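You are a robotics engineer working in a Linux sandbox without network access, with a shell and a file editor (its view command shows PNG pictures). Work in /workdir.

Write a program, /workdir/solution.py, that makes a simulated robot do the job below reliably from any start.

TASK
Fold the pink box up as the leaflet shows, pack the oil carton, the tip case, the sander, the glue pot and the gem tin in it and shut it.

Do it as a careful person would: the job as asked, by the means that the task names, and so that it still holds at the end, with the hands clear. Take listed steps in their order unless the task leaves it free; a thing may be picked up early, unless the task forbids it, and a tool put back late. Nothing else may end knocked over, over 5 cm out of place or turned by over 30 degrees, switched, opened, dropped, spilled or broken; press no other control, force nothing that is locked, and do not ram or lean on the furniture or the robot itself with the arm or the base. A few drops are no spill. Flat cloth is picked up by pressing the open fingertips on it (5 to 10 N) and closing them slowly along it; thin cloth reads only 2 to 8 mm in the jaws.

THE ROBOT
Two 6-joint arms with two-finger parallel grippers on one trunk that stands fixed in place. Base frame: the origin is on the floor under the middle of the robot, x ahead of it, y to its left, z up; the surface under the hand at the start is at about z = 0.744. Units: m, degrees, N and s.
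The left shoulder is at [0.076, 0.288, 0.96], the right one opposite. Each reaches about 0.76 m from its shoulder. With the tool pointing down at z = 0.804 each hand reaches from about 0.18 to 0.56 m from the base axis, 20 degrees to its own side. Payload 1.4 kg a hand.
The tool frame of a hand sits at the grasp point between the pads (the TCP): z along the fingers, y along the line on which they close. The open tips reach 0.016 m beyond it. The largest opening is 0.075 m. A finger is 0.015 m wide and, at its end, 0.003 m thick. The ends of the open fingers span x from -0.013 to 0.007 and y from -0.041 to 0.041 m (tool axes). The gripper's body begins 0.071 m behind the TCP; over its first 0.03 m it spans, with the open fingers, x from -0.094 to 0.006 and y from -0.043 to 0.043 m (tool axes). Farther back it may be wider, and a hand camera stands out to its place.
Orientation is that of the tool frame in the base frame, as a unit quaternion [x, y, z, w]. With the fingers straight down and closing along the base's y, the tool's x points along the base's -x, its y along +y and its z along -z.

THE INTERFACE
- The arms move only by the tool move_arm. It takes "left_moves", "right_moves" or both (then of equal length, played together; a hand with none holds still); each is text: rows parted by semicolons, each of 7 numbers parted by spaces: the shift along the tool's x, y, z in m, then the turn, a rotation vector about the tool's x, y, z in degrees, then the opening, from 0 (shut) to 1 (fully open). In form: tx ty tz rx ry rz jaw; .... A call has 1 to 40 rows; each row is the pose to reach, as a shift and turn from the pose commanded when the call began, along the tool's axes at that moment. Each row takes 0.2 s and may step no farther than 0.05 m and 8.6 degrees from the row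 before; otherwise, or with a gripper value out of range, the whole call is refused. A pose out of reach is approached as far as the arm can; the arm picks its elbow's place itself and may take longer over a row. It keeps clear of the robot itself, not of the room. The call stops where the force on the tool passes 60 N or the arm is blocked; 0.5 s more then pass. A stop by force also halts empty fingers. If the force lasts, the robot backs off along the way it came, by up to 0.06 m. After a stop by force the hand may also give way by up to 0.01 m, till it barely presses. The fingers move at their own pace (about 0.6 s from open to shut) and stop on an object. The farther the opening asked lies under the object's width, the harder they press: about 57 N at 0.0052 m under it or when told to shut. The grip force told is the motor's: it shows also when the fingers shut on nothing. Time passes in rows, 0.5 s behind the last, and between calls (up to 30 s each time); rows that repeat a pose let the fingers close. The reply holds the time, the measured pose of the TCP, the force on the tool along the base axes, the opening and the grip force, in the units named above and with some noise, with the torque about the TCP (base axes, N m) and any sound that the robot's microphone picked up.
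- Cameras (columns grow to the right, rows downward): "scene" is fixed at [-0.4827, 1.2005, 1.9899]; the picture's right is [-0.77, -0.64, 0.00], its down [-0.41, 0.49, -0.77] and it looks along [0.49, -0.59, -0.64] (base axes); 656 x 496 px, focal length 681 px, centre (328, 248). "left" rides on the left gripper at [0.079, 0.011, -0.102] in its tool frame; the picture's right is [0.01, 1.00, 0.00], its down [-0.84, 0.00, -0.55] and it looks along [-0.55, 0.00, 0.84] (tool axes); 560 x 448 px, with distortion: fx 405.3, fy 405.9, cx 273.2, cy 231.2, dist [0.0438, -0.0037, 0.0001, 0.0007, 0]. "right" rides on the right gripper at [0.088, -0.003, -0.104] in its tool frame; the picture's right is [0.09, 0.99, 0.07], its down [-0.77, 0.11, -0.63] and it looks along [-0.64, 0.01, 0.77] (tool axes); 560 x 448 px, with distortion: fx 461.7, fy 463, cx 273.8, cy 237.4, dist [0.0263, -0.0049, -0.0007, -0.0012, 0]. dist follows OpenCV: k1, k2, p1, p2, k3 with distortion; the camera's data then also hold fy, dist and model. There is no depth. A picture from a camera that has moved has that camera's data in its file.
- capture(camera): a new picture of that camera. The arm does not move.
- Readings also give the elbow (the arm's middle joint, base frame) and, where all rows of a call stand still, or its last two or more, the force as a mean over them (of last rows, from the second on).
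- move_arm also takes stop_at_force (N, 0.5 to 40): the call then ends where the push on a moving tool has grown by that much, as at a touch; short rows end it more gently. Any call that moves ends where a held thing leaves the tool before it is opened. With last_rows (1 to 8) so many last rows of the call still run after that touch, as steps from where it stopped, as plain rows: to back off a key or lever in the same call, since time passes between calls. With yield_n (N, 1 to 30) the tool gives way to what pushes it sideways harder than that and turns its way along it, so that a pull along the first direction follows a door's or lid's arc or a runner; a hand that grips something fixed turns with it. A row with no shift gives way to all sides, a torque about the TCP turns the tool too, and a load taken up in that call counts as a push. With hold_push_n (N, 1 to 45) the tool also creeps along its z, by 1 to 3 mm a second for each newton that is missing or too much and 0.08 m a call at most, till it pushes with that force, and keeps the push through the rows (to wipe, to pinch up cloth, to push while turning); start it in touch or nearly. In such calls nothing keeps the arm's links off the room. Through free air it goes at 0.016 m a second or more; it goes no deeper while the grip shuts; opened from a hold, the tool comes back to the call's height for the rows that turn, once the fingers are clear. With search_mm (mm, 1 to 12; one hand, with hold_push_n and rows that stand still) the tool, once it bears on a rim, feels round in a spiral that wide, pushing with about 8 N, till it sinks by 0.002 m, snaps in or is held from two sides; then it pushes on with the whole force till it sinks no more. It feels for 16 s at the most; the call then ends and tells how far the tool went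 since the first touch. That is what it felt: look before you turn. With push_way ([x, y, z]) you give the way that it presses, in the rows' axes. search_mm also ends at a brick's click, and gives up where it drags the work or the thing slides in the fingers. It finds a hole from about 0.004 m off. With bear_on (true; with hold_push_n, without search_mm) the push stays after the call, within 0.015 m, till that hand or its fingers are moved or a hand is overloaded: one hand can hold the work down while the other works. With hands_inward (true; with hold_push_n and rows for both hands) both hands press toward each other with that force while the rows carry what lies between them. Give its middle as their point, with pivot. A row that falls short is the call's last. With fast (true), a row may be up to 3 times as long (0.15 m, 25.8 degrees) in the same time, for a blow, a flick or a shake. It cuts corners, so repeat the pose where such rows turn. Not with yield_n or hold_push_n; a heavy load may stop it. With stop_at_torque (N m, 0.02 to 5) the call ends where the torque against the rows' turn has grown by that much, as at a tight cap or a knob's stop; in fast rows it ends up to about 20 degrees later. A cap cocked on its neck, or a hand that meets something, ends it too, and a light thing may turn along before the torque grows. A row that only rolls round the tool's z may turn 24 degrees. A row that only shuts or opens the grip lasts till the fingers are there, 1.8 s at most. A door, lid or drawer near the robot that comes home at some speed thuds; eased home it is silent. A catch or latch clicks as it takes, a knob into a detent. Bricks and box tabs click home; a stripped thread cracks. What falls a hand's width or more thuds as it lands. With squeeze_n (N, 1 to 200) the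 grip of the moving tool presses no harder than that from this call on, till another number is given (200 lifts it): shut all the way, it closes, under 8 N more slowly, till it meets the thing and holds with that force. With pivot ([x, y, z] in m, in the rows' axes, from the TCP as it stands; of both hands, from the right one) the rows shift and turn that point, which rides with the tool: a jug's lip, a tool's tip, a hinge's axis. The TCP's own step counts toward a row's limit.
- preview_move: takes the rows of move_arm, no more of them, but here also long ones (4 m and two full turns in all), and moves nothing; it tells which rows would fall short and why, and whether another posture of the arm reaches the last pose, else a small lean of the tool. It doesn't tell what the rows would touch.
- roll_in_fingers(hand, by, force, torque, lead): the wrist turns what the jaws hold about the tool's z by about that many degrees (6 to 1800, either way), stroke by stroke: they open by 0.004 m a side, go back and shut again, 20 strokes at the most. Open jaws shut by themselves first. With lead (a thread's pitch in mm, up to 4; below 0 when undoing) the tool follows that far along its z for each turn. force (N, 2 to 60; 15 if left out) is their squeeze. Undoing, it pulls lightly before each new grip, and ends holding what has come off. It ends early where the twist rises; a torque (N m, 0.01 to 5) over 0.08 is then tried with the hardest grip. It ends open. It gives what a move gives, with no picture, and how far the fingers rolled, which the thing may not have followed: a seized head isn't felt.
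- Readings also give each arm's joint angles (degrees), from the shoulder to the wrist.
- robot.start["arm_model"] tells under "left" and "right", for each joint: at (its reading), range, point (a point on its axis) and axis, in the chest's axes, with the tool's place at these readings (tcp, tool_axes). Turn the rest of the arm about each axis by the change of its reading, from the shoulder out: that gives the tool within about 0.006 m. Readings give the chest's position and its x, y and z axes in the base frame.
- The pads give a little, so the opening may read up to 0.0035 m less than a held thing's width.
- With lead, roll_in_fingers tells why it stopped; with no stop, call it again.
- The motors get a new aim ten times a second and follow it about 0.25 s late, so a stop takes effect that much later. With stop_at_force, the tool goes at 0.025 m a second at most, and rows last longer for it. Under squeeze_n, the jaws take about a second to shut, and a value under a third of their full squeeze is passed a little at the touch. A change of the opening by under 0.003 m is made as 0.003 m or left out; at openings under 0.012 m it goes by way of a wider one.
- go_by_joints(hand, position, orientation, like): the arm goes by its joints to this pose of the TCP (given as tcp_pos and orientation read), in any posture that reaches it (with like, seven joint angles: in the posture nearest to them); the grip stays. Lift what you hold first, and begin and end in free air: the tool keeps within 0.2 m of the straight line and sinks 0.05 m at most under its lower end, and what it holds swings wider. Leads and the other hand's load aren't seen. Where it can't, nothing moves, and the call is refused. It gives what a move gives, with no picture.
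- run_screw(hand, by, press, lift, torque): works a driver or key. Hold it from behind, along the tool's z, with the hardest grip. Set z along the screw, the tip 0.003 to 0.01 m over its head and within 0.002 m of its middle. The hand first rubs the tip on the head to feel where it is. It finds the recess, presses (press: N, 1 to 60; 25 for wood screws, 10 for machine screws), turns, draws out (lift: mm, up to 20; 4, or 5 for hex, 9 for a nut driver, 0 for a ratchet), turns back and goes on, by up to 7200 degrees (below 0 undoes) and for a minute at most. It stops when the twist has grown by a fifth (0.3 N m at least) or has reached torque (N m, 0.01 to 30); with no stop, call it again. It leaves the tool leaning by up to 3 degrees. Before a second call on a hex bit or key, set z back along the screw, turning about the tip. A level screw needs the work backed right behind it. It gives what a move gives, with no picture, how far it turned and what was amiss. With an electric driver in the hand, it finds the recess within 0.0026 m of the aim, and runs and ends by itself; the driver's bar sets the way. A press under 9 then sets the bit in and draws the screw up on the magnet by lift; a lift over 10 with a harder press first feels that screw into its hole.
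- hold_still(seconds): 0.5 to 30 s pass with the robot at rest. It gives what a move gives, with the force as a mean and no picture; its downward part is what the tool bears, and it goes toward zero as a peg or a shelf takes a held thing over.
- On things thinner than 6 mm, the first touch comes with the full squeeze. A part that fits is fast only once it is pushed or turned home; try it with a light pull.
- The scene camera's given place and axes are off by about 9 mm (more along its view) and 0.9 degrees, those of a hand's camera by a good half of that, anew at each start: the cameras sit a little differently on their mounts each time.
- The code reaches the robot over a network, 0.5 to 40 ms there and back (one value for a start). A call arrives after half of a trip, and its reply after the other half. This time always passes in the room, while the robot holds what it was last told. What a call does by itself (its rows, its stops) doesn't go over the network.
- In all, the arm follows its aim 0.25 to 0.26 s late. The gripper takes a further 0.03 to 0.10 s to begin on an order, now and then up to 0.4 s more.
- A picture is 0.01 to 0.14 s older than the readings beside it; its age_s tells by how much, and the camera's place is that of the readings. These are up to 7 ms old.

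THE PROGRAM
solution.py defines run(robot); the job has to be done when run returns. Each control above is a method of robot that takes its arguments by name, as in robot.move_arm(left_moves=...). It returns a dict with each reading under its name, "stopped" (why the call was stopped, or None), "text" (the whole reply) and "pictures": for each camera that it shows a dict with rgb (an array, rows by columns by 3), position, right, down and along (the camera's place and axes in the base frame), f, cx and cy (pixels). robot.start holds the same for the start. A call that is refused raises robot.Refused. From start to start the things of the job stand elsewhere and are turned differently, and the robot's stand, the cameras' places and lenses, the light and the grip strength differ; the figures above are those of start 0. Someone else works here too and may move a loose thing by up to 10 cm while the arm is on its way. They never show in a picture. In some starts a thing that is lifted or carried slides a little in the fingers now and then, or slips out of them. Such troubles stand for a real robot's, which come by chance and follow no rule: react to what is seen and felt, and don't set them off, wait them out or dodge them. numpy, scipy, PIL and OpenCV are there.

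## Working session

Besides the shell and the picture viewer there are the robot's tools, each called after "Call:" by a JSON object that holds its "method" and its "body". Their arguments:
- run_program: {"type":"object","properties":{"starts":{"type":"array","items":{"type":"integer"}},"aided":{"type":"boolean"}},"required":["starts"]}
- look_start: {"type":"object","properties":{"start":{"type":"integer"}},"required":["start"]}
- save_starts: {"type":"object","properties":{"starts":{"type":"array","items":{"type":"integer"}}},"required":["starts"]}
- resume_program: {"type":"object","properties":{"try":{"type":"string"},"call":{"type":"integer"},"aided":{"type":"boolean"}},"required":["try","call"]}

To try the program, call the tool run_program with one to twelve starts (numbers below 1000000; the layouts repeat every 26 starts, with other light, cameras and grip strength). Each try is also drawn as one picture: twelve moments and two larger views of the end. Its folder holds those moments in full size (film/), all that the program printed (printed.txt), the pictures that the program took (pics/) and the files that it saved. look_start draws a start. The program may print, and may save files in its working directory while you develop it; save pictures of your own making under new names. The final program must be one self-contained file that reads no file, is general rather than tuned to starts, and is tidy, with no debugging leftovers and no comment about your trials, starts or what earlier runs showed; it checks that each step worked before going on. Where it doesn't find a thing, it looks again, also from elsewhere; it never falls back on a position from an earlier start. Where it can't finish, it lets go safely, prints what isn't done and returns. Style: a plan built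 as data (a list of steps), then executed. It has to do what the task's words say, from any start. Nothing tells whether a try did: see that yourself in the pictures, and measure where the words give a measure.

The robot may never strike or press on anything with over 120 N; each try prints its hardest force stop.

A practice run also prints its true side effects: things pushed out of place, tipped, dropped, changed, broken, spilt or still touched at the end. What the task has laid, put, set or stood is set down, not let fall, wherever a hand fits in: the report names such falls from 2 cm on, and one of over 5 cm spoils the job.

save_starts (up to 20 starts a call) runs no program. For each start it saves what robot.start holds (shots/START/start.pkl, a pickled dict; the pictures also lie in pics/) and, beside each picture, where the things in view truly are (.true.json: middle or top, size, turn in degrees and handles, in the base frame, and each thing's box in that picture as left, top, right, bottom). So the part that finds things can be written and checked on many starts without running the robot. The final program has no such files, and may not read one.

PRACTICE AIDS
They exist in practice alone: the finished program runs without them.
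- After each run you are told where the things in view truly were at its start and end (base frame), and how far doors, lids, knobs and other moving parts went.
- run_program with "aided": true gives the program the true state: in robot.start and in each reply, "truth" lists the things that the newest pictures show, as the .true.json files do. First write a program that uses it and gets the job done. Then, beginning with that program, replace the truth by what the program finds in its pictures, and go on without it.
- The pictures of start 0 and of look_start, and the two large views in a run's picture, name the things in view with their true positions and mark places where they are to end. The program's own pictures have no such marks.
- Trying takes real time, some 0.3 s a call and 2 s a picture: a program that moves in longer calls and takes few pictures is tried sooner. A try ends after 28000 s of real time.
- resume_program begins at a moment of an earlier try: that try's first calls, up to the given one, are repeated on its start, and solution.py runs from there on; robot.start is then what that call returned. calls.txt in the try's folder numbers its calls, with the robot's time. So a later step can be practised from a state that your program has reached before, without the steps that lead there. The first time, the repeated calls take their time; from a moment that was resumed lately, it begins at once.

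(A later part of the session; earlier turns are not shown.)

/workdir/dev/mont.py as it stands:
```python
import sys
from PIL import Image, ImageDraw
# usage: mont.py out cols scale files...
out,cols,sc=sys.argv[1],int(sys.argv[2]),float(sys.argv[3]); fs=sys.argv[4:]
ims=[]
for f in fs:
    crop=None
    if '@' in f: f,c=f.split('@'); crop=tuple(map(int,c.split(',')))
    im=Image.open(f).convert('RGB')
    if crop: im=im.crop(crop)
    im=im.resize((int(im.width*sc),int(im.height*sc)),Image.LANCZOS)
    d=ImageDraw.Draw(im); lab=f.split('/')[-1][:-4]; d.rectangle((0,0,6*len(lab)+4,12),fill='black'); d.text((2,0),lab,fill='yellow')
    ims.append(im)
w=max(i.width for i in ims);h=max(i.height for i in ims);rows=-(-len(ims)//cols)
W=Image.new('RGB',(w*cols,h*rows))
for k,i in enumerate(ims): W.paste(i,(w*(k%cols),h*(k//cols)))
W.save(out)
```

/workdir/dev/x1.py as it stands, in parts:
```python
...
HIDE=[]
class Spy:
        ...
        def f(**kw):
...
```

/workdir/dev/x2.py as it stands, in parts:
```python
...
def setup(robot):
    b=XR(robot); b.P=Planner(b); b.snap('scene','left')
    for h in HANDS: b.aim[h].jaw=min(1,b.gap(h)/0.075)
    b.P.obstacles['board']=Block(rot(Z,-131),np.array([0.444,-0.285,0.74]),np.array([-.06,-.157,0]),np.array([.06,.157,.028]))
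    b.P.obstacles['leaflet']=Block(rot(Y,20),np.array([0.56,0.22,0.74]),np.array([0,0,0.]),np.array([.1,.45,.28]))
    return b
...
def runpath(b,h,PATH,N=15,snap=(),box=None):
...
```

```bash
cd /workdir && cat dev/x1.py dev/x2.py; cat dev/e16.py dev/e17.py; cat dev/mk.sh dev/show.sh dev/tail.py
```

```text
import builtins, pickle, json, time
np.set_printoptions(precision=4, suppress=True, linewidth=200)
_f=open('log.txt','w')
def print(*a): builtins.print(*a,file=_f,flush=True)
def S(a,k=1,d=0): return ','.join(('%.'+str(d)+'f')%(x*k) for x in np.ravel(a))
SH={'pink box left side':'LS','pink box right side':'RS','pink box left front ear':'LFE','pink box right front ear':'RFE','pink box left back ear':'LBE','pink box right back ear':'RBE','pink box front wall':'FW','pink box wall top':'WT','pink box inner wall':'IW','pink box back wall':'BW','pink box lid':'LID','pink box left lid wing':'LW','pink box right lid wing':'RW','pink box lid flap':'FL'}
HIDE=[]
class Spy:
    def __init__(s,robot): s.r=robot; s.start=robot.start; s.Refused=robot.Refused; s.LOG=[]; s.last=robot.start; s.T={}; s.see(robot.start)
    def see(s,r):
        s.fresh={SH.get(t['name'],t['name']) for t in r.get('truth',[])}
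        s.T.update({SH.get(t['name'],t['name']):t for t in r.get('truth',[])})
    def __getattr__(s,n):
        def f(**kw):
            r=getattr(s.r,n)(**kw)
            if 'truth' in r: s.see(r)
            if n=='capture': s.LOG.append(dict(h=kw['camera'],pic=r['pictures'][kw['camera']],truth=r.get('truth'),read={k:v for k,v in s.last.items() if k not in('pictures','truth')}))
            elif n!='preview_move':
                s.last=r
                ex=[l for l in r['text'].split('\n') if l.split(':')[0] not in s.keys and 'joints allow' not in l and 'stops so far' not in l and 'mean force' not in l]
                if ex: print('  !!',*ex)
            elif 'fall short' in r['text']: print('  preview:',r['text'][:330].replace('\n',' | '))
            return r
        return f
    keys=['t','chest position','chest axes']+[h+'_'+k for h in HANDS for k in 'tcp_pos,orientation,contact_force,ft_torque,gripper_width,grip_force,joint angles,elbow'.split(',')]
    def angles(s): return ' '.join('%s=%.0f'%(v,s.T[v]['now']) for v in SH.values() if v in s.fresh and v not in HIDE and abs(s.T[v]['now'])>1.5)
class XR(Rig):
    def __init__(s,robot):
        if 'arm_model' not in robot.start: robot.start['arm_model']=ARM
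        Rig.__init__(s,Spy(robot)); s.frame()
    def frame(s):
        t=s.robot.T['pink box']; s.o=np.array(t['centre'])-[0,0,0.0015]; s.B=rot(Z,t['yaw']+90)
    def A(s,uvw,az,tilt,roll=0,j=0,F=(0,0,0),side=0):
        return Aim(s.o+s.B@np.array(uvw)/1000,s.B@attitude(az,tilt,roll),j,s.B@np.array(F,float),TIP+Y*side*j*0.0375)
    def tip(s,h): return (s.where(h,s.aim[h].point)-s.o)@s.B*1000
    def go(s,speed=0.2,rows=1,**kw):
        old=dict(s.aim); aims={h:kw.pop(h) for h in HANDS if h in kw}
        for h,a in aims.items():
            for e in (a if isinstance(a,list) else [a]):
                q,room=s.arm[h].inverse(e.at-e.axes@e.point,e.axes)
                if room<0: print('UNREACH',h,S(q),S(room))
        while not s.move(aims,speed,rows,**kw):
            if 'left the tool' not in str(s.reply['stopped']): raise Failed('move')
            aims={**old,**{h:a[-1] if isinstance(a,list) else a for h,a in aims.items()}}
    def ang(s,k): return s.robot.T[k]['now']
    def rep(s,tag,hands=HANDS):
        out=tag; t=s.robot.T['pink box']
        for h in hands: out+=' %s %s F%s'%(h[0],S(s.tip(h)),S(-np.array(s.reply[h+'_contact_force'])@s.B))
        print(out,'box',S((t['centre']-s.o)@s.B,1000),'y%d t%d |'%(t['yaw']+90,t['tilt']),s.robot.angles())
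    def snap(s,*hs):
        for h in hs: s.robot.capture(camera=h)
    def wait(s,t): s.reply=s.robot.hold_still(seconds=t)
    def save(s): pickle.dump(s.robot.LOG,open('log.pkl','wb'))
ARM= {'left': {'at': [48.25, 25.23, 0.0, 75.15, 79.17, 90.22, 47.99], 'range': [[-148.0, 173.0], [-88.0, 118.0], [0.0, 0.0], [2.0, 175.0], [-88.0, 88.0], [2.0, 178.0], [-118.0, 118.0]], 'point': [[0.06, 0.3, -0.0409], [0.0733, 0.2851, 0.0], [0.0733, 0.2851, 0.0], [0.1482, 0.2011, 0.2388], [0.3159, 0.0132, 0.2537], [0.3426, -0.0167, 0.18], [0.3166, 0.0127, 0.1444]], 'axis': [[0.0, 0.0, -1.0], [0.7461, 0.6658, 0.0], [0.0, 0.0, 0.0], [0.7461, 0.6658, 0.0], [0.7461, 0.6658, 0.0], [0.6658, -0.7461, 0.0078], [-0.0081, 0.0033, 1.0]], 'slides': [False, False, False, False, False, False, False], 'tcp': [0.2736, 0.0125, 0.0131], 'tool_axes': [[-1.0, 0.0046, -0.0081], [0.0046, 1.0, -0.0032], [0.0081, -0.0033, -1.0]]}, 'right': {'at': [3.19, -2.77, 0.0, 113.81, 68.79, 89.73, 3.3], 'range': [[-148.0, 173.0], [-88.0, 118.0], [0.0, 0.0], [2.0, 175.0], [-88.0, 88.0], [2.0, 178.0], [-118.0, 118.0]], 'point': [[0.06, -0.3, -0.0409], [0.08, -0.2989, 0.0], [0.08, -0.2989, 0.0], [0.0672, -0.2996, 0.2637], [0.3171, -0.2856, 0.2317], [0.3567, -0.2835, 0.1579], [0.3174, -0.2855, 0.1224]], 'axis': [[0.0, 0.0, 1.0], [-0.0557, 0.9985, 0.0], [0.0, 0.0, 0.0], [-0.0557, 0.9985, 0.0], [-0.0557, 0.9985, 0.0], [-0.9984, -0.0557, -0.003], [0.0027, 0.0048, -1.0]], 'slides': [False, False, False, False, False, False, False], 'tcp': [0.2737, -0.2848, -0.0087], 'tool_axes': [[-1.0, 0.0019, -0.0027], [0.0019, 1.0, 0.0048], [0.0027, 0.0048, -1.0]]}}
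LONG={v:k.replace('pink box ','').replace('lid wing','wing').replace('lid flap','flap') for k,v in SH.items()}
def tbox(b):
    b.frame(); T=b.robot.T
    return Box(b.o+0.0015*Z,T['pink box']['yaw']+90).folded({LONG[k]:T[k]['now'] for k in LONG if k in T})
def up(b,h,dz=0.08):
    a=b.aim[h]; b.go(**{h:[replace(a,force=0*Z),a.shifted(dz*Z)]})
def hold(b,h,u,v,az,tilt,roll,N=20,w=2,over=80):
    b.go(**{h:[b.A([u,v,w+over],az,tilt,roll),b.A([u,v,w+15],az,tilt,roll)]})
    b.go(**{h:b.A([u,v,w],az,tilt,roll,F=[0,0,-3])},speed=0.04)
    b.go(**{h:b.A(b.tip(h),az,tilt,roll,F=[0,0,-N])}); b.rep('hold',[h])
def lift(b,h):
    sg=SIGN[h]; o=OTHER[h]; hd=b.aim[o]
    def H(f): return replace(hd,force=hd.force+b.B@[0,sg*f,0])
    for FH,tl,rises in ((18,8,(10,13,13,13,13,13,13,13,13,13,16,18,18)),(16,22,(10,18,18,18,18))):
        b.frame()
        def Q(v,w,fv=0,fw=0,t=tl,j=0.6): return b.A([0,sg*v,w],-90*sg,t,90*sg,j,[0,-sg*fv,fw],sg)
        b.go(**{h:[Q(153,50),Q(153,15)]}); b.go(**{h:Q(153,0,0,-3)},speed=0.04); w0=b.tip(h)[2]
        b.go(**{h:[Q(146,w0,1,-0.7),Q(142,w0,2.5,-0.7),Q(142,w0,5,-2),Q(142,w0,FH,-4)],o:[H(0),H(0),H(2),H(FH*.6)]},rows=3); b.rep('pushed',[h])
        b.go(**{h:[Q(142,w0+r,FH) for r in rises]+[Q(135,w0+20,0)],o:[H(FH*.6)]*len(rises)+[H(0)]},speed=0.24); b.rep('lifted',[h])
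        b.go(**{h:Q(165,30,0,0,25)},speed=0.1)
    b.go(**{h:[Q(160,8,0,0,30,0),Q(155,6,0,0,30,0)]},speed=0.08,rows=3); b.rep('off',[h])
def arc(b,k,flat,ths,axes,f,j=0,point=TIP,also={}):
    box=tbox(b).folded(also); out=[]
    for th in ths:
        s=box.folded({LONG[k]:th}); out.append(Aim(s.place(LONG[k],np.array(flat)/1000),axes,j,s.frame(LONG[k])[0][:,2]*f,point))
    return out
def grid(*ranges): return [g.ravel() for g in np.meshgrid(*ranges,indexing='ij')]
def leaning(az,tilt,yaw): return attitude(az,tilt,yaw-az)
LEANS=np.array([(az,t) for t in (0,10,20,30,38,45,52,58) for az in np.linspace(-180,180,min(1+t//2,18),endpoint=False)])
def holder(h,box,spots,N,n,panel='floor',touch=('floor','back wall','lid','front wall','wall top','inner wall')):
    i,l,yaw=grid(range(len(spots)),range(len(LEANS)),range(-180,180,30)); az,tilt=LEANS[l].T
    at=box.place(panel,np.array(spots)/1000)[i]
    return Stroke(h,[Aim(at,leaning(az,tilt,yaw),0,-N*Z)]*n,(tilt/100)**2*0.3,touch)
def sweeper(h,boxes,k,flats,forces,extra,turns=(0,),touch=()):
    i,l,yaw,turn=grid(range(len(flats)),range(len(LEANS)),range(-180,180,20),turns); az,tilt=LEANS[l].T
    flat=(np.array(flats)/1000)[i]; x,z,r=Arm.FINGER.T; pts=np.vstack([np.c_[x,s*(r-0.001),z] for s in (1,-1)])-TIP; r=np.r_[r,r]
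    ol=PANELS[k].outline; aims=[]; worst=0
    for n,(s,f,e) in enumerate(zip(boxes,forces,extra)):
        T=s.frame(k)[0]; ax=leaning(az,tilt,yaw+turn*n/(len(boxes)-1)); loc=pts@np.swapaxes(ax,1,2)@T+flat[:,None]
        ins=((loc>ol.min(0)-0.002)&(loc<ol.max(0)+0.002))[...,:2].all(-1); off=np.where(ins,loc[...,2]+r,0).max(1)+CARD/2
        aims.append(Aim(s.place(k,flat-np.outer(off+e,Z)),ax,0,T[:,2]*f)); worst=np.maximum(worst,off)
    return Stroke(h,aims,(worst/0.04)**2+abs(turn)/600+0.03*i,(k,*touch))
def gripper(h,boxes,k,flats,psis,jaws,psi0,touch=()):
    i,psi,flip=grid(range(len(flats)),psis,(1,-1)); z=rot(Z,psi)@X; y=np.outer(flip,Z)
    local=np.stack([np.cross(y,z),y,z],-1); flat=(np.array(flats)/1000)[i]
    return Stroke(h,[Aim(s.place(k,flat),s.frame(k)[0]@local,j) for s,j in zip(boxes,jaws)],(wrap(psi-psi0)/80)**2+0.03*i,(k,*touch))
def travel(b,box,**aims):
    t=time.time(); r,p=b.P.route(aims,box)
    if p>0.5: print('route price %.1f'%p)
    if not b.travel(r,aims): raise Failed('travel')
def plan(b,boxes,*ss,check=True):
    t=time.time()
    for c,ways in b.P.ranking(boxes,ss):
        print('plan %.2f (%.1fs)'%(c,time.time()-t),*['%s at %s z %s x %s'%(h[0],S((o[1].at-b.o)@b.B,1000),S(o[1].axes[:,2],1,1),S(o[1].axes[:,0],1,1)) for h,o in ways.items()])
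        if c>3: break
        if not check: return list(ways.values())
        first={h:w[0] for h,w in ways.items()}; r,p=b.P.route(first,boxes[0])
        if p<2 and b.allows(r,ways):
            if not b.travel(r,first): raise Failed('travel')
            return list(ways.values())
        print('  rejected, route %.1f'%p)
    raise Failed('no plan')
def back(a,d): return a.shifted(-d*a.axes[:,2])
def press(b,h,a):
    b.go(**{h:a.shifted(0.012*Z)}); b.go(**{h:replace(a,force=-3*Z)},speed=0.04); b.go(**{h:replace(a,at=b.where(h))})
def setup(robot):
    b=XR(robot); b.P=Planner(b); b.snap('scene','left')
    for h in HANDS: b.aim[h].jaw=min(1,b.gap(h)/0.075)
    b.P.obstacles['board']=Block(rot(Z,-131),np.array([0.444,-0.285,0.74]),np.array([-.06,-.157,0]),np.array([.06,.157,.028]))
    b.P.obstacles['leaflet']=Block(rot(Y,20),np.array([0.56,0.22,0.74]),np.array([0,0,0.]),np.array([.1,.45,.28]))
    return b
def back(a,d): return a.shifted(-d*a.axes[...,2])
def fold(b,k,h,ths,flats,f,spots,N,backs,wait=4,verbose=False,touch=(),hold_panel='floor',turns=(0,)):
    o=OTHER[h]; box=tbox(b); n=LONG[k]; m=len(ths)
    st=[t if isinstance(t,dict) else {k:t} for t in ths]; st=[st[0]]+st+[st[i] for i in backs]
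    boxes=[box.folded({LONG[a]:v for a,v in t.items()}) for t in st]
    s=sweeper(h,boxes,n,flats,[0]+[f]*m+[0]*len(backs),[0.012]+[0]*(m+len(backs)),turns,touch); s.aims=[back(s.aims[0],0.05),*s.aims,back(s.aims[-1],0.05)]; boxes=[boxes[0],*boxes,boxes[-1]]
    g=holder(o,box,spots,N,len(boxes),hold_panel); g.aims[0]=g.aims[0].shifted(0.06*Z)
    A,H=plan(b,boxes,s,g)
    press(b,o,H[1]); b.rep('held',[o]); b.snap(h)
    b.go(**{h:A[1]},speed=0.08)
    follow(b,h,A[3:m+2],f,verbose)
    b.wait(wait); b.snap('scene')
    b.go(**{h:A[m+2:]},speed=0.08); up(b,o,0.06); b.rep('rest',[])
def follow(b,h,A,f0,verbose=False):
    f=f0
    for a in A:
        n=a.force/np.linalg.norm(a.force)
        for t in range(3):
            b.go(**{h:replace(a,force=n*f)},speed=0.07); lag=(a.at-b.where(h,a.point))@n
            if verbose or (a is A[-1] and t==0): b.rep('  cmd %s f%.1f'%(S((a.at-b.o)@b.B,1000),f),[h])
            f=np.clip(f+lag*200,0,f0*2+1)
            if lag<0.005: break
def relocate(b,h,x,y,t,lift=0.004):
    box=tbox(b); n=h+' side'; sg=SIGN[h]; new=replace(box,origin=np.array([x,y,box.origin[2]]),turn=t); boxes=[box]*3+[new]*3
    s=gripper(h,boxes,n,[(0,sg*118,0)],-90*sg+np.arange(-40,41,10),[0.4,0.4,0,0,0.4,0.4],-90*sg,(h+' front ear',h+' back ear'))
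    for i in (0,-1): s.aims[i]=back(s.aims[i],0.06)
    A,=plan(b,boxes,s); b.go(**{h:A[1]},speed=0.08); b.go(**{h:A[2]},rows=5); b.rep('grip %.4f'%b.gap(h),[h])
    b.go(**{h:[A[2].shifted(lift*Z),A[3].shifted(lift*Z),A[3]]},speed=0.06); b.go(**{h:A[4]},rows=3); b.go(**{h:A[5]}); b.snap('scene'); b.rep('moved',[])
def pitch(b,h,degs):
    box=tbox(b); n=h+' side'; sg=SIGN[h]
    for d in degs:
        box=tbox(b); e=np.sign(d)
        s=gripper(h,[box]*2,n,[(0,sg*112,0)],-90*sg+np.arange(-40,41,10),[0.4,0],-90*sg,(h+' front ear',h+' back ear')); g=s.aims[1]; c=box.place('floor',[e*0.077,0,0])
        def T(t): R=rot(b.B[:,1],t); return Aim(c+(g.at-c)@R.T,R@g.axes,0,-2*Z)
        s.aims=[back(s.aims[0],0.05),*s.aims,T(d/2),T(d)]
        s.touches=tuple(PANELS)
        A,=plan(b,[box]*5,s); b.go(**{h:A[1]},speed=0.08); b.go(**{h:A[2]},rows=5); b.rep('grip %.4f'%b.gap(h),[h])
        for a in A[3:]: b.go(**{h:a},speed=0.05); b.rep('pitch',[h])
        b.wait(3); b.snap('scene',OTHER[h]); b.go(**{h:[A[3],A[2]]},speed=0.05); b.go(**{h:A[1]},rows=3); b.go(**{h:A[0]}); b.rep('rest',[])
def wallstroke(h,box,path):
    v,lean,yaw,flip=grid((-20,0,20),range(-45,46,15),(-15,0,15),(90,-90)); B=rot(Z,box.turn); aims=[]
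    for du,w,tilt,j,fu,fw,*k in path:
        ax=B@rot(Z,yaw)@rot(Y,-tilt)@rot(X,lean)@rot(Z,flip)@DOWN
        at=box.place('floor',np.c_[0*v+du-76.5,v,0*v+w]/1000); far=ax[:,:,1]*np.sign(ax[:,:,1]@B[:,0])[:,None]
        aims.append(Aim(at-far*j/2000*(k[0] if k else 1),ax,j/75,B@[fu,0,fw]))
    return Stroke(h,aims,(lean/90)**2+(yaw/40)**2+(v/80)**2,('front wall','wall top','inner wall','floor','left front ear','right front ear'))
def side(b,h,F=18):
    sg=SIGN[h]; k=h[0].upper()+'S'; lift(b,h); ax=b.aim[h].axes
    if b.ang(k)<12: raise Failed
    p=[0,sg*133,-4]
    b.go(**{h:arc(b,k,p,[15],ax,0)+arc(b,k,p,[45,70,90,110,130],ax,5)+arc(b,k,p,[148],ax,F)},speed=0.06); b.wait(8); b.rep('peak',[h])
    b.go(**{h:arc(b,k,[0,sg*135,-4],[135,110,90,70],ax,0)},speed=0.08); up(b,h); up(b,OTHER[h]); b.rep('rest',[])
def bender(h,boxes,k,flats,psis,jaws,lags,forces,psi0,touch=()):
    i,psi,flip,keep=grid(range(len(flats)),psis,(1,-1),(1,0.5)); z=rot(Z,psi)@X; y=np.outer(flip,Z)
    local=np.stack([np.cross(y,z),y,z],-1); flat=(np.array(flats)/1000)[i]; hinge=np.cross(PANELS[k].way,Z); aims=[]
    for s,j,lag,f in zip(boxes,jaws,lags,forces):
        T=s.frame(k)[0]; R=T@rot(hinge,-lag*keep); at=s.place(k,flat)
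        if lag: at=at+R[:,:,2]*(j*OPENING/2-0.002)-np.outer(0.01*abs(np.sin(np.radians(lag*keep))),T[:,2])
        aims.append(Aim(at,R@local,j,T[:,2]*f))
    return Stroke(h,aims,(wrap(psi-psi0)/80)**2+0.03*i+0.1*keep,(k,*touch))
def ear(b,k,h=None,box=None,peak=122,check=True):
    sg=1 if k[0]=='L' else -1; e=1 if k[1]=='B' else -1; n=LONG[k]; sd=LONG[k[0]+'S']; h=h or HANDS[sg<0]; o=OTHER[h]; box=box or tbox(b); a0=box.angles[n]; s0=box.angles[sd]
    rows=[(a0,s0,.45,0,0),(a0,s0,.45,0,0),(a0,s0,0,0,0),(25,84,0,0,0),(60,84,0,0,0),(65,85,.5,5,0),(85,88,.5,25,1.5),(105,90,.5,45,1.5),(peak,92,.5,peak-60,1.5),(85,84,.5,25,0),(50,84,.5,1,0),(50,84,.5,1,0)]
    th,ss,jaws,lags,fs=zip(*rows); boxes=[box.folded({n:t,sd:s}) for t,s in zip(th,ss)]
    s=bender(h,boxes,n,[(e*114,sg*124,0)],-90*sg+np.arange(-40,41,10),jaws,lags,fs,-90*sg)
    for i in (0,-1): s.aims[i]=back(s.aims[i],0.055)
    g=holder(o,box,[(u,v,1.5) for u in (-50,0,50) for v in (-60,0,60)],15,len(boxes)); g.aims[0]=g.aims[0].shifted(0.06*Z)
    A,H=plan(b,boxes,s,g,check=check)
    if not check: return
    press(b,o,H[1]); b.snap(h); b.go(**{h:A[1]},speed=0.08); b.go(**{h:A[2]},rows=4)
    b.go(**{h:A[3:5]},speed=0.06); b.rep('rolled %.4f'%b.gap(h),[h]); b.go(**{h:A[5]},rows=3)
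    follow(b,h,A[6:9],1.5); b.wait(4); b.snap('scene'); b.go(**{h:A[9:]},speed=0.08); up(b,o,0.06); b.rep('rest',[])
def clamp(h,box,us,N,n):
    sg=SIGN[h]; k=h+' side'; s=gripper(h,[box]*3+[box.folded({k:90})]*(n-3),k,[(u,sg*120,0) for u in us],-90*sg+np.arange(-40,41,10),[.35,.35]+[0]*(n-2),-90*sg,(h+' front ear',h+' back ear'))
    s.aims[0]=back(s.aims[0],0.06); s.aims[4:]=[replace(s.aims[4],force=-N*Z)]*(n-4); return s
def runpath(b,h,PATH,N=15,snap=(),box=None):
    off=box; box=box or tbox(b); o=OTHER[h]
    s=wallstroke(h,box,PATH); g=clamp(o,box,(10,0),N,len(PATH))
    if off: c,w=b.P.ranking([box]+[box.folded({'front wall':90,'wall top':90,'inner wall':90})]*(len(PATH)-1),[s,g])[0]; print('%.2f'%c,[S(a[1].axes[:,2],1,1)+' x '+S(a[1].axes[:,0],1,1) for a in w.values()]); return c>1 and why(b,[box]*40,w)
    A,H=plan(b,[box]+[box.folded({'front wall':90,'wall top':90,'inner wall':90})]*(len(PATH)-1),s,g); b.go(**{o:H[1:5]},speed=0.08,rows=4); b.snap('scene',h); extra=0
    for i,(a,p) in enumerate(zip(A[1:],PATH[1:])):
        extra*=0.7*(p[5]<=-4); b.go(**{h:replace(a,force=a.force-extra*Z)},speed=0.06,rows=3); b.rep(S([p[0]-76.5,p[1]])+' g%.1f'%(b.gap(h)*1000),[h])
        if p[5]<=-4:
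            for t in range(8):
                lag=b.where(h)[2]-a.at[2]
                if lag<0.004: break
                extra=min(extra+lag*400,18); b.go(**{h:replace(a,force=a.force-extra*Z)},rows=3)
            if t: b.rep('   %d extra %.0f g%.1f'%(t,extra,b.gap(h)*1000),[h])
        if p[5]<=-20: b.wait(5); b.rep('waited',[h])
        if i+1 in snap: b.snap('scene',h)
    b.go(**{o:[H[3],replace(H[3],jaw=.35),H[0]]},speed=0.08,rows=3); b.snap('scene','left'); b.rep('end',[])
HIDE+=['LBE','RBE']
def E(t,f,d=12): return (-102.5*np.cos(np.radians(t)),102.5*np.sin(np.radians(t))-d,12,45,f,0,-1)
PATH=[(-115,70,12,45,0,0,-1),(-115,5,12,45,0,0,-1),E(10,5),E(20,6),E(30,6),E(45,4),E(60,3),E(75,2,18),E(85,2,22),(-9,80,0,0,0,0,0),(-9,80,0,0,0,0,0),(-20,76,0,0,-3,-2,0),(-30,69,0,0,-5,-4,0),(-37,62,0,0,-5,-5,0),(-40,54,-8,0,-5,-5,0),(-40,54,-8,0,-5,-5,0),(-20,74,-8,0,0,0,0),(0,79,-8,0,0,0,0),(0,79,0,30,0,0,0),(0,130,0,30,0,0,0)]
def run(robot): runpath(setup(robot),'right',PATH,snap=(10,15))
HIDE+=['LBE','RBE']
PATH=[(-80,110,18,0,0,0),(-75,35,18,0,0,0),(-48,36,18,0,0,0),(-20,52,18,20,3,0),(0,57,18,40,4,0),(3,64,18,50,3,0),(20,66,20,50,4,-2),(38,64,20,55,4,-3),(44,52,15,55,3,-5),(41,38,10,52,1,-6),(34,26,5,44,0,-6),(28,18,0,36,0,-6),(20,14,0,26,0,-4),(12,12,0,16,0,-4),(3,12,0,0,0,-3,0),(3,12,0,0,0,-3,0),(3,12,0,0,0,-20,0),(3,12,0,0,0,0,0),(3,14,0,45,0,0,0),(3,90,0,45,0,0,0)]
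def run(robot): runpath(setup(robot),'right',PATH,snap=(7,10,15))
cd /workdir; cat src/[a-e]_*.py dev/x1.py "$@" dev/tail.py > solution.py; python3 -m py_compile solution.py
cd /workdir; date; R=$(ls -d runs/* | tail -1); echo $R; cat $R/log.txt;  python3 dev/mont.py tmp/a.png ${1:-4} ${2:-0.7} $(ls $R/pics/*.png | grep -v 000_ | tail -${3:-12})
_run=run
def run(robot):
    try: _run(robot)
    except Exception:
        import traceback; print(traceback.format_exc()[-500:])
```

```bash
cd /workdir
cat runs/044_start15/log.txt | tail -32; sed -i 's/b.go(\*\*{h:replace(a,force=a.force-extra\*Z)},speed=0.06,rows=3); b.rep(S(\[p\[0\]-76.5/b.go(**{h:replace(a,force=a.force-extra*Z)},speed=0.06,rows=3+5*(len(p)>7),**({"squeeze_n":p[7]} if len(p)>7 else {})); b.rep(S([p[0]-76.5/' dev/x2.py && grep -n squeeze dev/x2.py | cut -c1-80
cat > dev/e18.py <<'E'
HIDE+=['LBE','RBE']
PATH=[(-80,110,18,0,0,0),(-75,35,18,0,0,0),(-48,36,18,0,0,0),(-20,52,18,20,3,0),(0,57,18,40,4,0),(3,64,18,50,3,0),(20,66,20,50,4,-2),(38,64,20,55,4,-3),(44,52,15,55,3,-5),(41,38,10,52,1,-6),(34,26,5,44,0,-6),(28,20,0,36,0,-6),(20,16,0,26,0,-4),(12,15,0,16,0,-3),(3,15,0,0,0,0,0),(3,15,0,0,0,0,0,200),
(3,15,0,14,0,0,0,200),(3,15,0,14,0,0,0,200),(3,15,0,0,0,0,0,10),(3,15,0,0,0,0,0,10),(3,25,0,20,0,0,0,200),(3,25,0,0,0,0,0,20),(3,25,0,0,0,0,0,200),(3,25,0,14,0,0,0,200),(3,10,0,14,-8,-3,0,200),(3,14,0,75,0,0,0),(3,90,0,75,0,0,0)]
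def run(robot): runpath(setup(robot),'right',PATH,snap=(16,))
E
bash dev/mk.sh dev/x2.py dev/e18.py
```

```text
plan 0.15 (0.5s) r at -152,-20,36 z 0.3,0.3,-0.9 x 0.1,-1.0,-0.2 l at 10,103,24 z 0.0,-0.3,-1.0 x -1.0,-0.0,-0.0
-152,35 g0.0 r -149,-22,39 F2,0,-2 box 3,3,1 y3 t0 | LS=89 RS=77 LFE=85 RFE=75 FW=38 IW=33
-124,36 g0.0 r -124,-22,41 F4,6,-0 box 3,3,1 y3 t0 | LS=89 RS=77 LFE=86 RFE=75 FW=44 IW=34
-96,52 g20.0 r -98,-22,54 F6,5,0 box 3,3,2 y3 t1 | LS=90 RS=76 LFE=89 RFE=86 FW=78 WT=2 IW=33
-76,57 g40.2 r -93,-22,54 F6,3,1 box 5,4,4 y4 t2 | LS=91 RS=76 LFE=90 RFE=91 FW=90 WT=3 IW=33
-74,64 g49.7 r -93,-21,62 F8,7,1 box 6,4,1 y5 t0 | LS=90 RS=76 LFE=89 RFE=89 FW=87 WT=3 IW=33
-56,66 g49.7 r -76,-21,61 F5,2,-1 box 6,4,1 y5 t0 | LS=89 RS=76 LFE=90 RFE=91 FW=91 WT=7 IW=46
-38,64 g54.8 r -72,-22,58 F3,-5,-3 box 8,4,1 y5 t0 | LS=89 RS=77 LFE=90 RFE=92 FW=91 WT=9 IW=57
-32,52 g55.1 r -71,-22,53 F10,3,-10 box 8,4,1 y5 t0 | LS=89 RS=78 RFE=92 FW=91 WT=11 IW=69
   1 extra 3 g55.1 r -71,-23,50 F6,-1,-9 box 8,4,1 y6 t0 | LS=89 RS=78 RFE=92 FW=91 WT=12 IW=78
-36,38 g51.6 r -70,-22,48 F12,5,-13 box 8,4,1 y6 t0 | LS=89 RS=79 RFE=92 FW=91 WT=13 IW=84
   3 extra 14 g51.8 r -73,-23,38 F6,-0,-20 box 8,4,1 y6 t0 | LS=89 RS=82 RFE=92 FW=91 WT=17 IW=101
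-42,26 g44.3 r -56,-23,11 F-3,-1,-4 box 8,4,1 y5 t0 | LS=89 RS=83 RFE=90 FW=90 WT=14 IW=114
-48,18 g37.0 r -57,-24,8 F0,1,-5 box 7,4,1 y5 t0 | LS=89 RS=84 RFE=90 FW=90 WT=19 IW=118
-56,14 g31.9 r -65,-22,9 F-12,-9,-3 box 2,-0,1 y2 t0 | LS=89 RS=85 RFE=89 FW=90 WT=20 IW=123
-64,12 g29.2 r -70,-23,7 F-8,-3,-2 box -1,-2,1 y1 t0 | LS=89 RS=86 RFE=90 FW=90 WT=20 IW=128
-74,12 g27.3 r -71,-22,7 F-5,-2,2 box -2,-3,1 y1 t0 | LS=89 RS=86 RFE=90 FW=90 WT=22 IW=129
-74,12 g20.8 r -73,-23,7 F-3,1,-0 box -1,-2,1 y1 t0 | LS=89 RS=87 RFE=90 FW=90 WT=33 IW=128
-74,12 g8.9 r -80,-25,4 F-2,-4,-14 box -1,-2,1 y2 t0 | LS=89 RS=88 RFE=90 FW=91 WT=56 IW=123
waited r -80,-25,4 F-3,-3,-14 box -1,-2,1 y2 t0 | LS=89 RS=88 RFE=90 FW=91 WT=58 IW=122
-74,12 g8.6 r -77,-24,8 F3,1,7 box -1,-2,1 y2 t0 | LS=89 RS=88 RFE=90 FW=91 WT=58 IW=122
-74,14 g44.8 r -67,-22,22 F-5,-3,1 box -0,-2,1 y2 t0 | LS=89 RS=88 RFE=89 FW=84 WT=39 IW=93
-74,90 g46.2 r -76,-30,61 F-9,-7,14 box -10,-15,22 y3 t10 | LS=92 RS=88 RFE=88 FW=78 WT=30 IW=92 BW=2 LID=4 LW=5
end box -7,17,53 y4 t15 | LS=87 RS=87 LFE=88 RFE=88 FW=75 WT=26 IW=93 BW=3 LID=3
153:        extra*=0.7*(p[5]<=-4); b.go(**{h:replace(a,force=a.force-extra*Z)},s
```

Call:
{"method": "resume_program", "body": {"try": "037_start15", "call": 172, "aided": true}}

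```text
start 15: the program ran to its end; ended at 312 s after 43 calls; force stops 0; side effects: none; picture: runs/045_start15/film.png
truly, at the start (base frame, m): pink box middle [0.407, 0.054, 0.741], turned -92.0 degrees; oil carton middle [0.534, -0.373, 0.757], turned 80.0 degrees; pink box inside top [0.409, 0.054, 0.742], turned -92.0 degrees; tip case middle [0.472, -0.321, 0.756], turned 96.0 degrees; sander middle [0.426, -0.288, 0.757], turned 80.0 degrees; glue pot middle [0.368, -0.253, 0.757], turned 171.0 degrees; gem tin middle [0.367, -0.18, 0.758], turned -13.0 degrees; pink box wall top middle [0.279, 0.059, 0.741], turned to -0.0 degrees (shut 90.0, open 0.0); pink box inner wall middle [0.252, 0.06, 0.741], turned to 0.0 degrees (shut 90.0, open 0.0); pink box front wall middle [0.307, 0.058, 0.741], turned to -0.0 degrees (shut 90.0, open 0.0); pink box right front ear middle [0.301, -0.063, 0.741], turned to -0.0 degrees (shut 90.0, open 0.0); kit goods board middle [0.444, -0.285, 0.744], turned -131.0 degrees; pink box right side middle [0.403, -0.066, 0.741], turned to 0.0 degrees (shut 90.0, open 0.0); pink box left front ear middle [0.309, 0.178, 0.741], turned to -0.0 degrees (shut 90.0, open 0.0); pink box left side middle [0.412, 0.175, 0.741], turned to 0.0 degrees (shut 90.0, open 0.0); pink box back wall middle [0.508, 0.051, 0.741], turned to -0.0 degrees (shut 90.0, open 0.0)
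truly, at the end (base frame, m): pink box middle [0.468, 0.063, 0.741], turned -87.0 degrees; pink box inside top [0.469, 0.063, 0.742], turned -87.0 degrees; sander middle [0.426, -0.288, 0.757], turned 80.0 degrees; glue pot middle [0.368, -0.253, 0.757], turned 171.0 degrees; pink box inner wall middle [0.376, 0.058, 0.799], turned to 81.3 degrees (shut 90.0, open 0.0); pink box left side middle [0.463, 0.161, 0.765], turned to 85.0 degrees (shut 90.0, open 0.0); pink box wall top middle [0.36, 0.058, 0.781], turned to 7.9 degrees (shut 90.0, open 0.0); pink box right front ear middle [0.395, -0.01, 0.767], turned to 83.6 degrees (shut 90.0, open 0.0); pink box front wall middle [0.376, 0.058, 0.76], turned to 51.5 degrees (shut 90.0, open 0.0); pink box left back ear middle [0.546, 0.14, 0.767], turned to 71.6 degrees (shut 90.0, open 0.0); pink box left front ear middle [0.388, 0.129, 0.767], turned to 83.4 degrees (shut 90.0, open 0.0); pink box right side middle [0.472, -0.036, 0.765], turned to 85.3 degrees (shut 90.0, open 0.0); pink box right back ear middle [0.555, -0.007, 0.767], turned to 66.0 degrees (shut 90.0, open 0.0); pink box back wall middle [0.568, 0.067, 0.741], turned to 0.0 degrees (shut 90.0, open 0.0); pink box left lid wing middle [0.662, 0.182, 0.741], turned to 1.1 degrees (shut 90.0, open 0.0); pink box lid middle [0.664, 0.072, 0.741], turned to -0.0 degrees (shut 90.0, open 0.0)
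truly, parts that move: pink box wall top turns from 90 (shut) to 0 (open) degrees: -0 at the start, -0 to 22.5 on the way, 7.9 at the end; pink box inner wall turns from 90 (shut) to 0 (open) degrees: 0 at the start, 0 to 136.2 on the way, 81.3 at the end; pink box front wall turns from 90 (shut) to 0 (open) degrees: -0 at the start, -0 to 91 on the way, 51.5 at the end; pink box right front ear turns from 90 (shut) to 0 (open) degrees: -0 at the start, -0 to 92.5 on the way, 83.6 at the end; pink box right side turns from 90 (shut) to 0 (open) degrees: 0 at the start, 0 to 89.2 on the way, 85.3 at the end; pink box left front ear turns from 90 (shut) to 0 (open) degrees: -0 at the start, -0 to 99.6 on the way, 83.4 at the end; pink box left side turns from 90 (shut) to 0 (open) degrees: 0 at the start, 0 to 92 on the way, 85 at the end; pink box back wall turns from 90 (shut) to 0 (open) degrees: -0 at the start, -0 to 1 on the way, 0 at the end
```

```bash
cd /workdir && bash dev/show.sh 3 0.8 6 | cut -c1-170
```

```text
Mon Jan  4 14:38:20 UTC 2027
runs/045_start15
plan 0.22 (0.6s) r at -152,-20,36 z 0.3,0.3,-0.9 x 0.1,-1.0,-0.2 l at 10,103,24 z 0.0,-0.3,-1.0 x -1.0,-0.0,-0.0
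-152,35 g0.0 r -148,-22,39 F1,-0,-3 box 2,4,1 y3 t0 | LS=89 RS=77 LFE=85 RFE=75 FW=38 IW=33
-124,36 g0.0 r -123,-22,40 F3,2,-1 box 2,4,1 y3 t0 | LS=89 RS=77 LFE=86 RFE=75 FW=44 IW=34
-96,52 g20.0 r -98,-21,55 F8,5,0 box 3,4,3 y3 t1 | LS=90 RS=76 LFE=89 RFE=86 FW=79 WT=2 IW=33
-76,57 g40.2 r -93,-22,54 F1,-6,3 box 5,4,4 y4 t2 | LS=91 RS=76 LFE=90 RFE=91 FW=91 WT=3 IW=33
-74,64 g49.7 r -95,-22,59 F1,-2,3 box 7,4,1 y5 t0 | LS=89 RS=76 LFE=89 RFE=89 FW=87 WT=3 IW=34
-56,66 g49.4 r -80,-23,59 F8,5,-1 box 7,4,1 y5 t0 | LS=89 RS=76 LFE=90 RFE=91 FW=91 WT=7 IW=46
-38,64 g54.8 r -75,-24,56 F12,2,-2 box 9,4,1 y6 t0 | LS=89 RS=77 LFE=91 RFE=92 FW=91 WT=9 IW=55
-32,52 g54.8 r -73,-24,53 F13,5,-8 box 9,4,1 y6 t0 | LS=89 RS=77 LFE=98 RFE=92 FW=91 WT=12 IW=66
   1 extra 3 g54.8 r -73,-24,50 F6,-1,-10 box 9,4,1 y6 t0 | LS=89 RS=78 LFE=100 RFE=92 FW=91 WT=13 IW=74
-36,38 g51.6 r -73,-23,49 F7,1,-14 box 9,4,1 y6 t0 | LS=89 RS=79 LFE=100 RFE=92 FW=91 WT=14 IW=81
   4 extra 18 g52.1 r -75,-26,35 F1,-3,-18 box 9,4,1 y6 t0 | LS=89 RS=83 LFE=94 RFE=92 FW=91 WT=21 IW=101
-42,26 g44.0 r -57,-25,5 F-2,-1,-6 box 9,4,1 y6 t0 | LS=89 RS=84 LFE=90 RFE=90 FW=90 WT=21 IW=116
-48,20 g34.8 r -59,-25,3 F2,1,-6 box 6,3,1 y5 t0 | LS=89 RS=85 LFE=90 RFE=90 FW=90 WT=22 IW=119
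-56,16 g32.7 r -61,-23,4 F-7,-5,-3 box 6,3,1 y5 t0 | LS=89 RS=85 LFE=90 RFE=90 FW=90 WT=18 IW=124
-64,15 g32.1 r -63,-22,5 F-5,-2,5 box 4,2,1 y4 t0 | LS=89 RS=86 LFE=90 RFE=90 FW=90 WT=17 IW=126
-74,15 g32.1 r -64,-22,6 F-8,-6,8 box 3,1,1 y3 t0 | LS=89 RS=86 LFE=90 RFE=90 FW=90 WT=16 IW=127
-74,15 g32.1 r -64,-22,6 F-6,-4,6 box 2,1,1 y3 t0 | LS=89 RS=86 LFE=90 RFE=90 FW=90 WT=15 IW=128
-74,15 g31.9 r -64,-22,6 F-5,-4,6 box 2,1,1 y3 t0 | LS=89 RS=87 LFE=90 RFE=90 FW=90 WT=15 IW=129
-74,15 g31.9 r -64,-22,6 F-6,-3,6 box 2,1,1 y3 t0 | LS=89 RS=87 RFE=90 FW=90 WT=15 IW=129
-74,15 g31.9 r -64,-22,6 F-4,-2,6 box 2,1,1 y3 t0 | LS=89 RS=87 RFE=90 FW=90 WT=15 IW=129
-74,15 g31.9 r -64,-22,6 F-3,-3,6 box 2,1,1 y3 t0 | LS=89 RS=88 RFE=90 FW=89 WT=15 IW=129
-74,25 g28.9 r -66,-23,13 F-2,-2,6 box 3,-0,7 y3 t3 | LS=92 RS=88 RFE=90 FW=90 WT=14 IW=134
-74,25 g28.9 r -65,-23,14 F-3,-3,7 box 3,-0,7 y3 t4 | LS=92 RS=88 RFE=90 FW=90 WT=14 IW=134
-74,25 g27.8 r -65,-23,15 F-3,-2,6 box 3,-0,8 y4 t4 | LS=92 RS=89 RFE=90 FW=90 WT=15 IW=135
-74,25 g27.5 r -66,-23,15 F-3,-1,7 box 3,-0,8 y4 t4 | LS=92 RS=89 RFE=90 FW=90 WT=15 IW=135
-74,10 g26.7 r -74,-21,10 F-6,-1,-1 box 0,1,5 y2 t3 | LS=91 RS=89 RFE=90 FW=90 WT=15 IW=136
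-74,14 g74.5 r -73,-22,16 F7,6,0 box 0,1,1 y2 t0 | LS=89 RS=86 RFE=85 FW=54 WT=8 IW=82
-74,90 g74.5 r -72,-21,97 F-2,-1,1 box 0,1,1 y2 t0 | LS=89 RS=85 RFE=84 FW=52 WT=8 IW=81
end box 1,1,1 y3 t0 | LS=85 RS=85 LFE=83 RFE=84 FW=52 WT=8 IW=81
```

```bash
cd /workdir
cat > dev/e18.py <<'E'
HIDE+=['LBE','RBE']
def E(fw,wt,iw,tilt,j,fn,fu=0,r=31,off=0):
    d=lambda t: np.array([-np.cos(np.radians(t)),np.sin(np.radians(t))]); t=fw+wt+iw
    p=48*d(fw)+6.7*d(fw+wt)+r*d(t)-(1.5+off)*d(t+90); f=fn*d(t+90)
    return (p[0]-3*(t<170),p[1],tilt,j,f[0]+fu,f[1])
PATH=[(-80,125,20,0,0,0),E(40,0,33,20,0,0,off=20),E(40,0,33,20,0,1),E(60,2,38,20,0,2),E(80,3,42,20,20,3),E(90,5,50,20,40,4),E(91,7,65,20,55,5,2),E(91,9,81,20,55,6,2),E(91,12,95,20,55,8,3),E(91,15,110,20,55,9,4),
(10,28,10,0,0,0,0,200),(3,25,0,0,0,0,0,200),(3,25,0,0,0,0,0,200),
(3,25,0,14,0,0,0,200),(3,25,0,14,0,0,0,200),(3,25,0,0,0,0,0,10),(3,25,0,0,0,0,0,10),(3,20,0,20,0,0,0,200),(3,20,0,0,0,0,0,20),(3,20,0,0,0,0,0,200),(3,20,0,14,0,0,0,200),(3,10,0,14,-8,-3,0,200),(3,14,0,75,0,0,0),(3,90,0,75,0,0,0)]
def run(robot): runpath(setup(robot),'right',PATH,snap=(9,12))
E
bash dev/mk.sh dev/x2.py dev/e18.py
```

```text
(no output)
```

Call:
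{"method": "resume_program", "body": {"try": "037_start15", "call": 172, "aided": true}}

```text
start 15: the program ran to its end; ended at 309 s after 40 calls; force stops 0; side effects: none; picture: runs/046_start15/film.png
truly, at the start (base frame, m): pink box middle [0.407, 0.054, 0.741], turned -92.0 degrees; oil carton middle [0.534, -0.373, 0.757], turned 80.0 degrees; pink box inside top [0.409, 0.054, 0.742], turned -92.0 degrees; tip case middle [0.472, -0.321, 0.756], turned 96.0 degrees; sander middle [0.426, -0.288, 0.757], turned 80.0 degrees; glue pot middle [0.368, -0.253, 0.757], turned 171.0 degrees; gem tin middle [0.367, -0.18, 0.758], turned -13.0 degrees; pink box wall top middle [0.279, 0.059, 0.741], turned to -0.0 degrees (shut 90.0, open 0.0); pink box inner wall middle [0.252, 0.06, 0.741], turned to 0.0 degrees (shut 90.0, open 0.0); pink box front wall middle [0.307, 0.058, 0.741], turned to -0.0 degrees (shut 90.0, open 0.0); pink box right front ear middle [0.301, -0.063, 0.741], turned to -0.0 degrees (shut 90.0, open 0.0); kit goods board middle [0.444, -0.285, 0.744], turned -131.0 degrees; pink box right side middle [0.403, -0.066, 0.741], turned to 0.0 degrees (shut 90.0, open 0.0); pink box left front ear middle [0.309, 0.178, 0.741], turned to -0.0 degrees (shut 90.0, open 0.0); pink box left side middle [0.412, 0.175, 0.741], turned to 0.0 degrees (shut 90.0, open 0.0); pink box back wall middle [0.508, 0.051, 0.741], turned to -0.0 degrees (shut 90.0, open 0.0)
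truly, at the end (base frame, m): pink box middle [0.469, 0.065, 0.741], turned -87.0 degrees; pink box inside top [0.47, 0.065, 0.742], turned -87.0 degrees; sander middle [0.426, -0.288, 0.757], turned 80.0 degrees; glue pot middle [0.368, -0.253, 0.757], turned 171.0 degrees; pink box inner wall middle [0.382, 0.06, 0.796], turned to 73.6 degrees (shut 90.0, open 0.0); pink box left side middle [0.463, 0.164, 0.765], turned to 85.0 degrees (shut 90.0, open 0.0); pink box wall top middle [0.362, 0.059, 0.782], turned to 28.1 degrees (shut 90.0, open 0.0); pink box right front ear middle [0.397, -0.009, 0.767], turned to 83.9 degrees (shut 90.0, open 0.0); pink box front wall middle [0.377, 0.06, 0.76], turned to 51.6 degrees (shut 90.0, open 0.0); pink box left back ear middle [0.546, 0.143, 0.767], turned to 71.6 degrees (shut 90.0, open 0.0); pink box left front ear middle [0.388, 0.13, 0.767], turned to 83.4 degrees (shut 90.0, open 0.0); pink box right side middle [0.475, -0.033, 0.765], turned to 85.7 degrees (shut 90.0, open 0.0); pink box right back ear middle [0.557, -0.003, 0.766], turned to 66.0 degrees (shut 90.0, open 0.0); pink box back wall middle [0.569, 0.071, 0.741], turned to -0.0 degrees (shut 90.0, open 0.0); pink box left lid wing middle [0.661, 0.187, 0.741], turned to 0.2 degrees (shut 90.0, open 0.0); pink box lid middle [0.665, 0.077, 0.741], turned to 0.0 degrees (shut 90.0, open 0.0)
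truly, parts that move: pink box wall top turns from 90 (shut) to 0 (open) degrees: -0 at the start, -0 to 53.4 on the way, 28.1 at the end; pink box inner wall turns from 90 (shut) to 0 (open) degrees: 0 at the start, 0 to 124.6 on the way, 73.6 at the end; pink box front wall turns from 90 (shut) to 0 (open) degrees: -0 at the start, -0 to 90.6 on the way, 51.6 at the end; pink box right front ear turns from 90 (shut) to 0 (open) degrees: -0 at the start, -0 to 91 on the way, 83.9 at the end; pink box right side turns from 90 (shut) to 0 (open) degrees: 0 at the start, 0 to 88.1 on the way, 85.7 at the end; pink box left front ear turns from 90 (shut) to 0 (open) degrees: -0 at the start, -0 to 89.8 on the way, 83.4 at the end; pink box left side turns from 90 (shut) to 0 (open) degrees: 0 at the start, 0 to 89.9 on the way, 85 at the end; pink box back wall turns from 90 (shut) to 0 (open) degrees: -0 at the start, -0 to 0.3 on the way, -0 at the end
```

```bash
cd /workdir && bash dev/show.sh 3 0.8 6 | cut -c1-170
```

```text
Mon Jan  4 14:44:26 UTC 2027
runs/046_start15
plan 0.22 (0.5s) r at -151,-20,60 z 0.3,0.3,-0.9 x 0.1,-1.0,-0.2 l at 10,103,24 z 0.0,-0.3,-1.0 x -1.0,-0.0,-0.0
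-151,59 g0.0 r -149,-23,62 F1,-0,-3 box 3,3,1 y3 t0 | LS=89 RS=77 LFE=84 RFE=75 FW=37 IW=33
-132,64 g0.0 r -126,-21,71 F2,1,-1 box 3,3,1 y3 t0 | LS=89 RS=77 LFE=85 RFE=75 FW=44 IW=33
-103,78 g0.0 r -95,-21,85 F6,4,2 box 3,3,1 y3 t0 | LS=89 RS=76 LFE=88 RFE=82 FW=65 WT=2 IW=35
-72,80 g20.0 r -76,-22,82 F4,1,0 box 3,3,1 y3 t0 | LS=89 RS=76 LFE=89 RFE=87 FW=80 WT=4 IW=42
-54,74 g40.0 r -65,-22,72 F4,2,-3 box 3,3,1 y3 t0 | LS=89 RS=76 LFE=89 RFE=89 FW=88 WT=7 IW=51
-49,65 g54.8 r -62,-21,62 F-4,-4,-4 box 3,3,1 y3 t0 | LS=89 RS=77 LFE=90 RFE=91 FW=90 WT=7 IW=59
   1 extra 2 g54.8 r -62,-22,59 F2,2,-5 box 3,3,1 y3 t0 | LS=89 RS=77 LFE=90 RFE=91 FW=90 WT=9 IW=62
-43,56 g54.8 r -61,-21,51 F0,-1,-5 box 3,3,1 y3 t0 | LS=89 RS=78 LFE=90 RFE=90 FW=90 WT=9 IW=73
-44,46 g55.1 r -62,-21,43 F-2,-3,-8 box 3,3,1 y3 t0 | LS=89 RS=78 LFE=90 RFE=90 FW=89 WT=9 IW=84
   1 extra 3 g55.1 r -63,-22,38 F0,0,-6 box 3,3,1 y3 t0 | LS=89 RS=79 LFE=90 RFE=90 FW=89 WT=9 IW=89
-48,37 g55.1 r -66,-20,34 F-2,-1,-8 box 3,3,1 y3 t0 | LS=89 RS=80 LFE=90 RFE=89 FW=89 WT=9 IW=95
   1 extra 4 g55.1 r -67,-21,29 F-0,2,-7 box 3,3,1 y3 t0 | LS=89 RS=81 LFE=90 RFE=90 FW=90 WT=10 IW=100
-66,28 g32.4 r -63,-21,31 F3,0,2 box 1,3,2 y3 t1 | LS=90 RS=83 RFE=90 FW=90 WT=19 IW=113
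-74,25 g17.0 r -71,-21,29 F6,7,-1 box 1,3,2 y3 t1 | LS=90 RS=86 RFE=90 FW=90 WT=41 IW=119
-74,25 g8.9 r -74,-21,29 F1,0,1 box 1,3,2 y3 t1 | LS=90 RS=88 RFE=90 FW=91 WT=53 IW=124
-74,25 g14.0 r -72,-21,29 F-0,-2,-1 box 1,3,1 y3 t0 | LS=89 RS=88 RFE=90 FW=90 WT=48 IW=120
-74,25 g14.0 r -72,-21,29 F-1,-1,-0 box 1,3,1 y3 t0 | LS=89 RS=88 RFE=90 FW=90 WT=48 IW=120
-74,25 g12.2 r -73,-21,29 F-1,-1,-1 box 1,3,1 y3 t0 | LS=89 RS=88 RFE=90 FW=90 WT=47 IW=123
-74,25 g12.2 r -73,-21,29 F-1,-2,-0 box 1,3,1 y3 t0 | LS=89 RS=88 RFE=90 FW=90 WT=47 IW=123
-74,20 g20.0 r -70,-21,29 F-0,-1,-3 box 2,3,1 y3 t0 | LS=89 RS=88 RFE=90 FW=89 WT=42 IW=114
-74,20 g10.8 r -73,-21,28 F2,2,-2 box 2,3,1 y3 t0 | LS=89 RS=88 RFE=90 FW=91 WT=47 IW=125
-74,20 g8.6 r -74,-21,28 F-1,-1,-0 box 2,3,1 y3 t0 | LS=89 RS=88 RFE=90 FW=91 WT=53 IW=124
-74,20 g12.7 r -72,-21,29 F1,-1,-3 box 2,3,1 y3 t0 | LS=89 RS=88 RFE=90 FW=90 WT=46 IW=123
-74,10 g15.7 r -82,-20,23 F-6,-1,-6 box 2,3,1 y3 t0 | LS=89 RS=88 RFE=90 FW=90 WT=51 IW=123
-74,14 g75.1 r -72,-21,23 F8,6,-2 box 2,3,1 y3 t0 | LS=89 RS=86 RFE=84 FW=52 WT=28 IW=74
-74,90 g75.1 r -71,-21,97 F3,3,2 box 2,3,1 y3 t0 | LS=89 RS=86 RFE=84 FW=52 WT=28 IW=74
end box 2,3,1 y3 t0 | LS=85 RS=86 LFE=83 RFE=84 FW=52 WT=28 IW=74
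```

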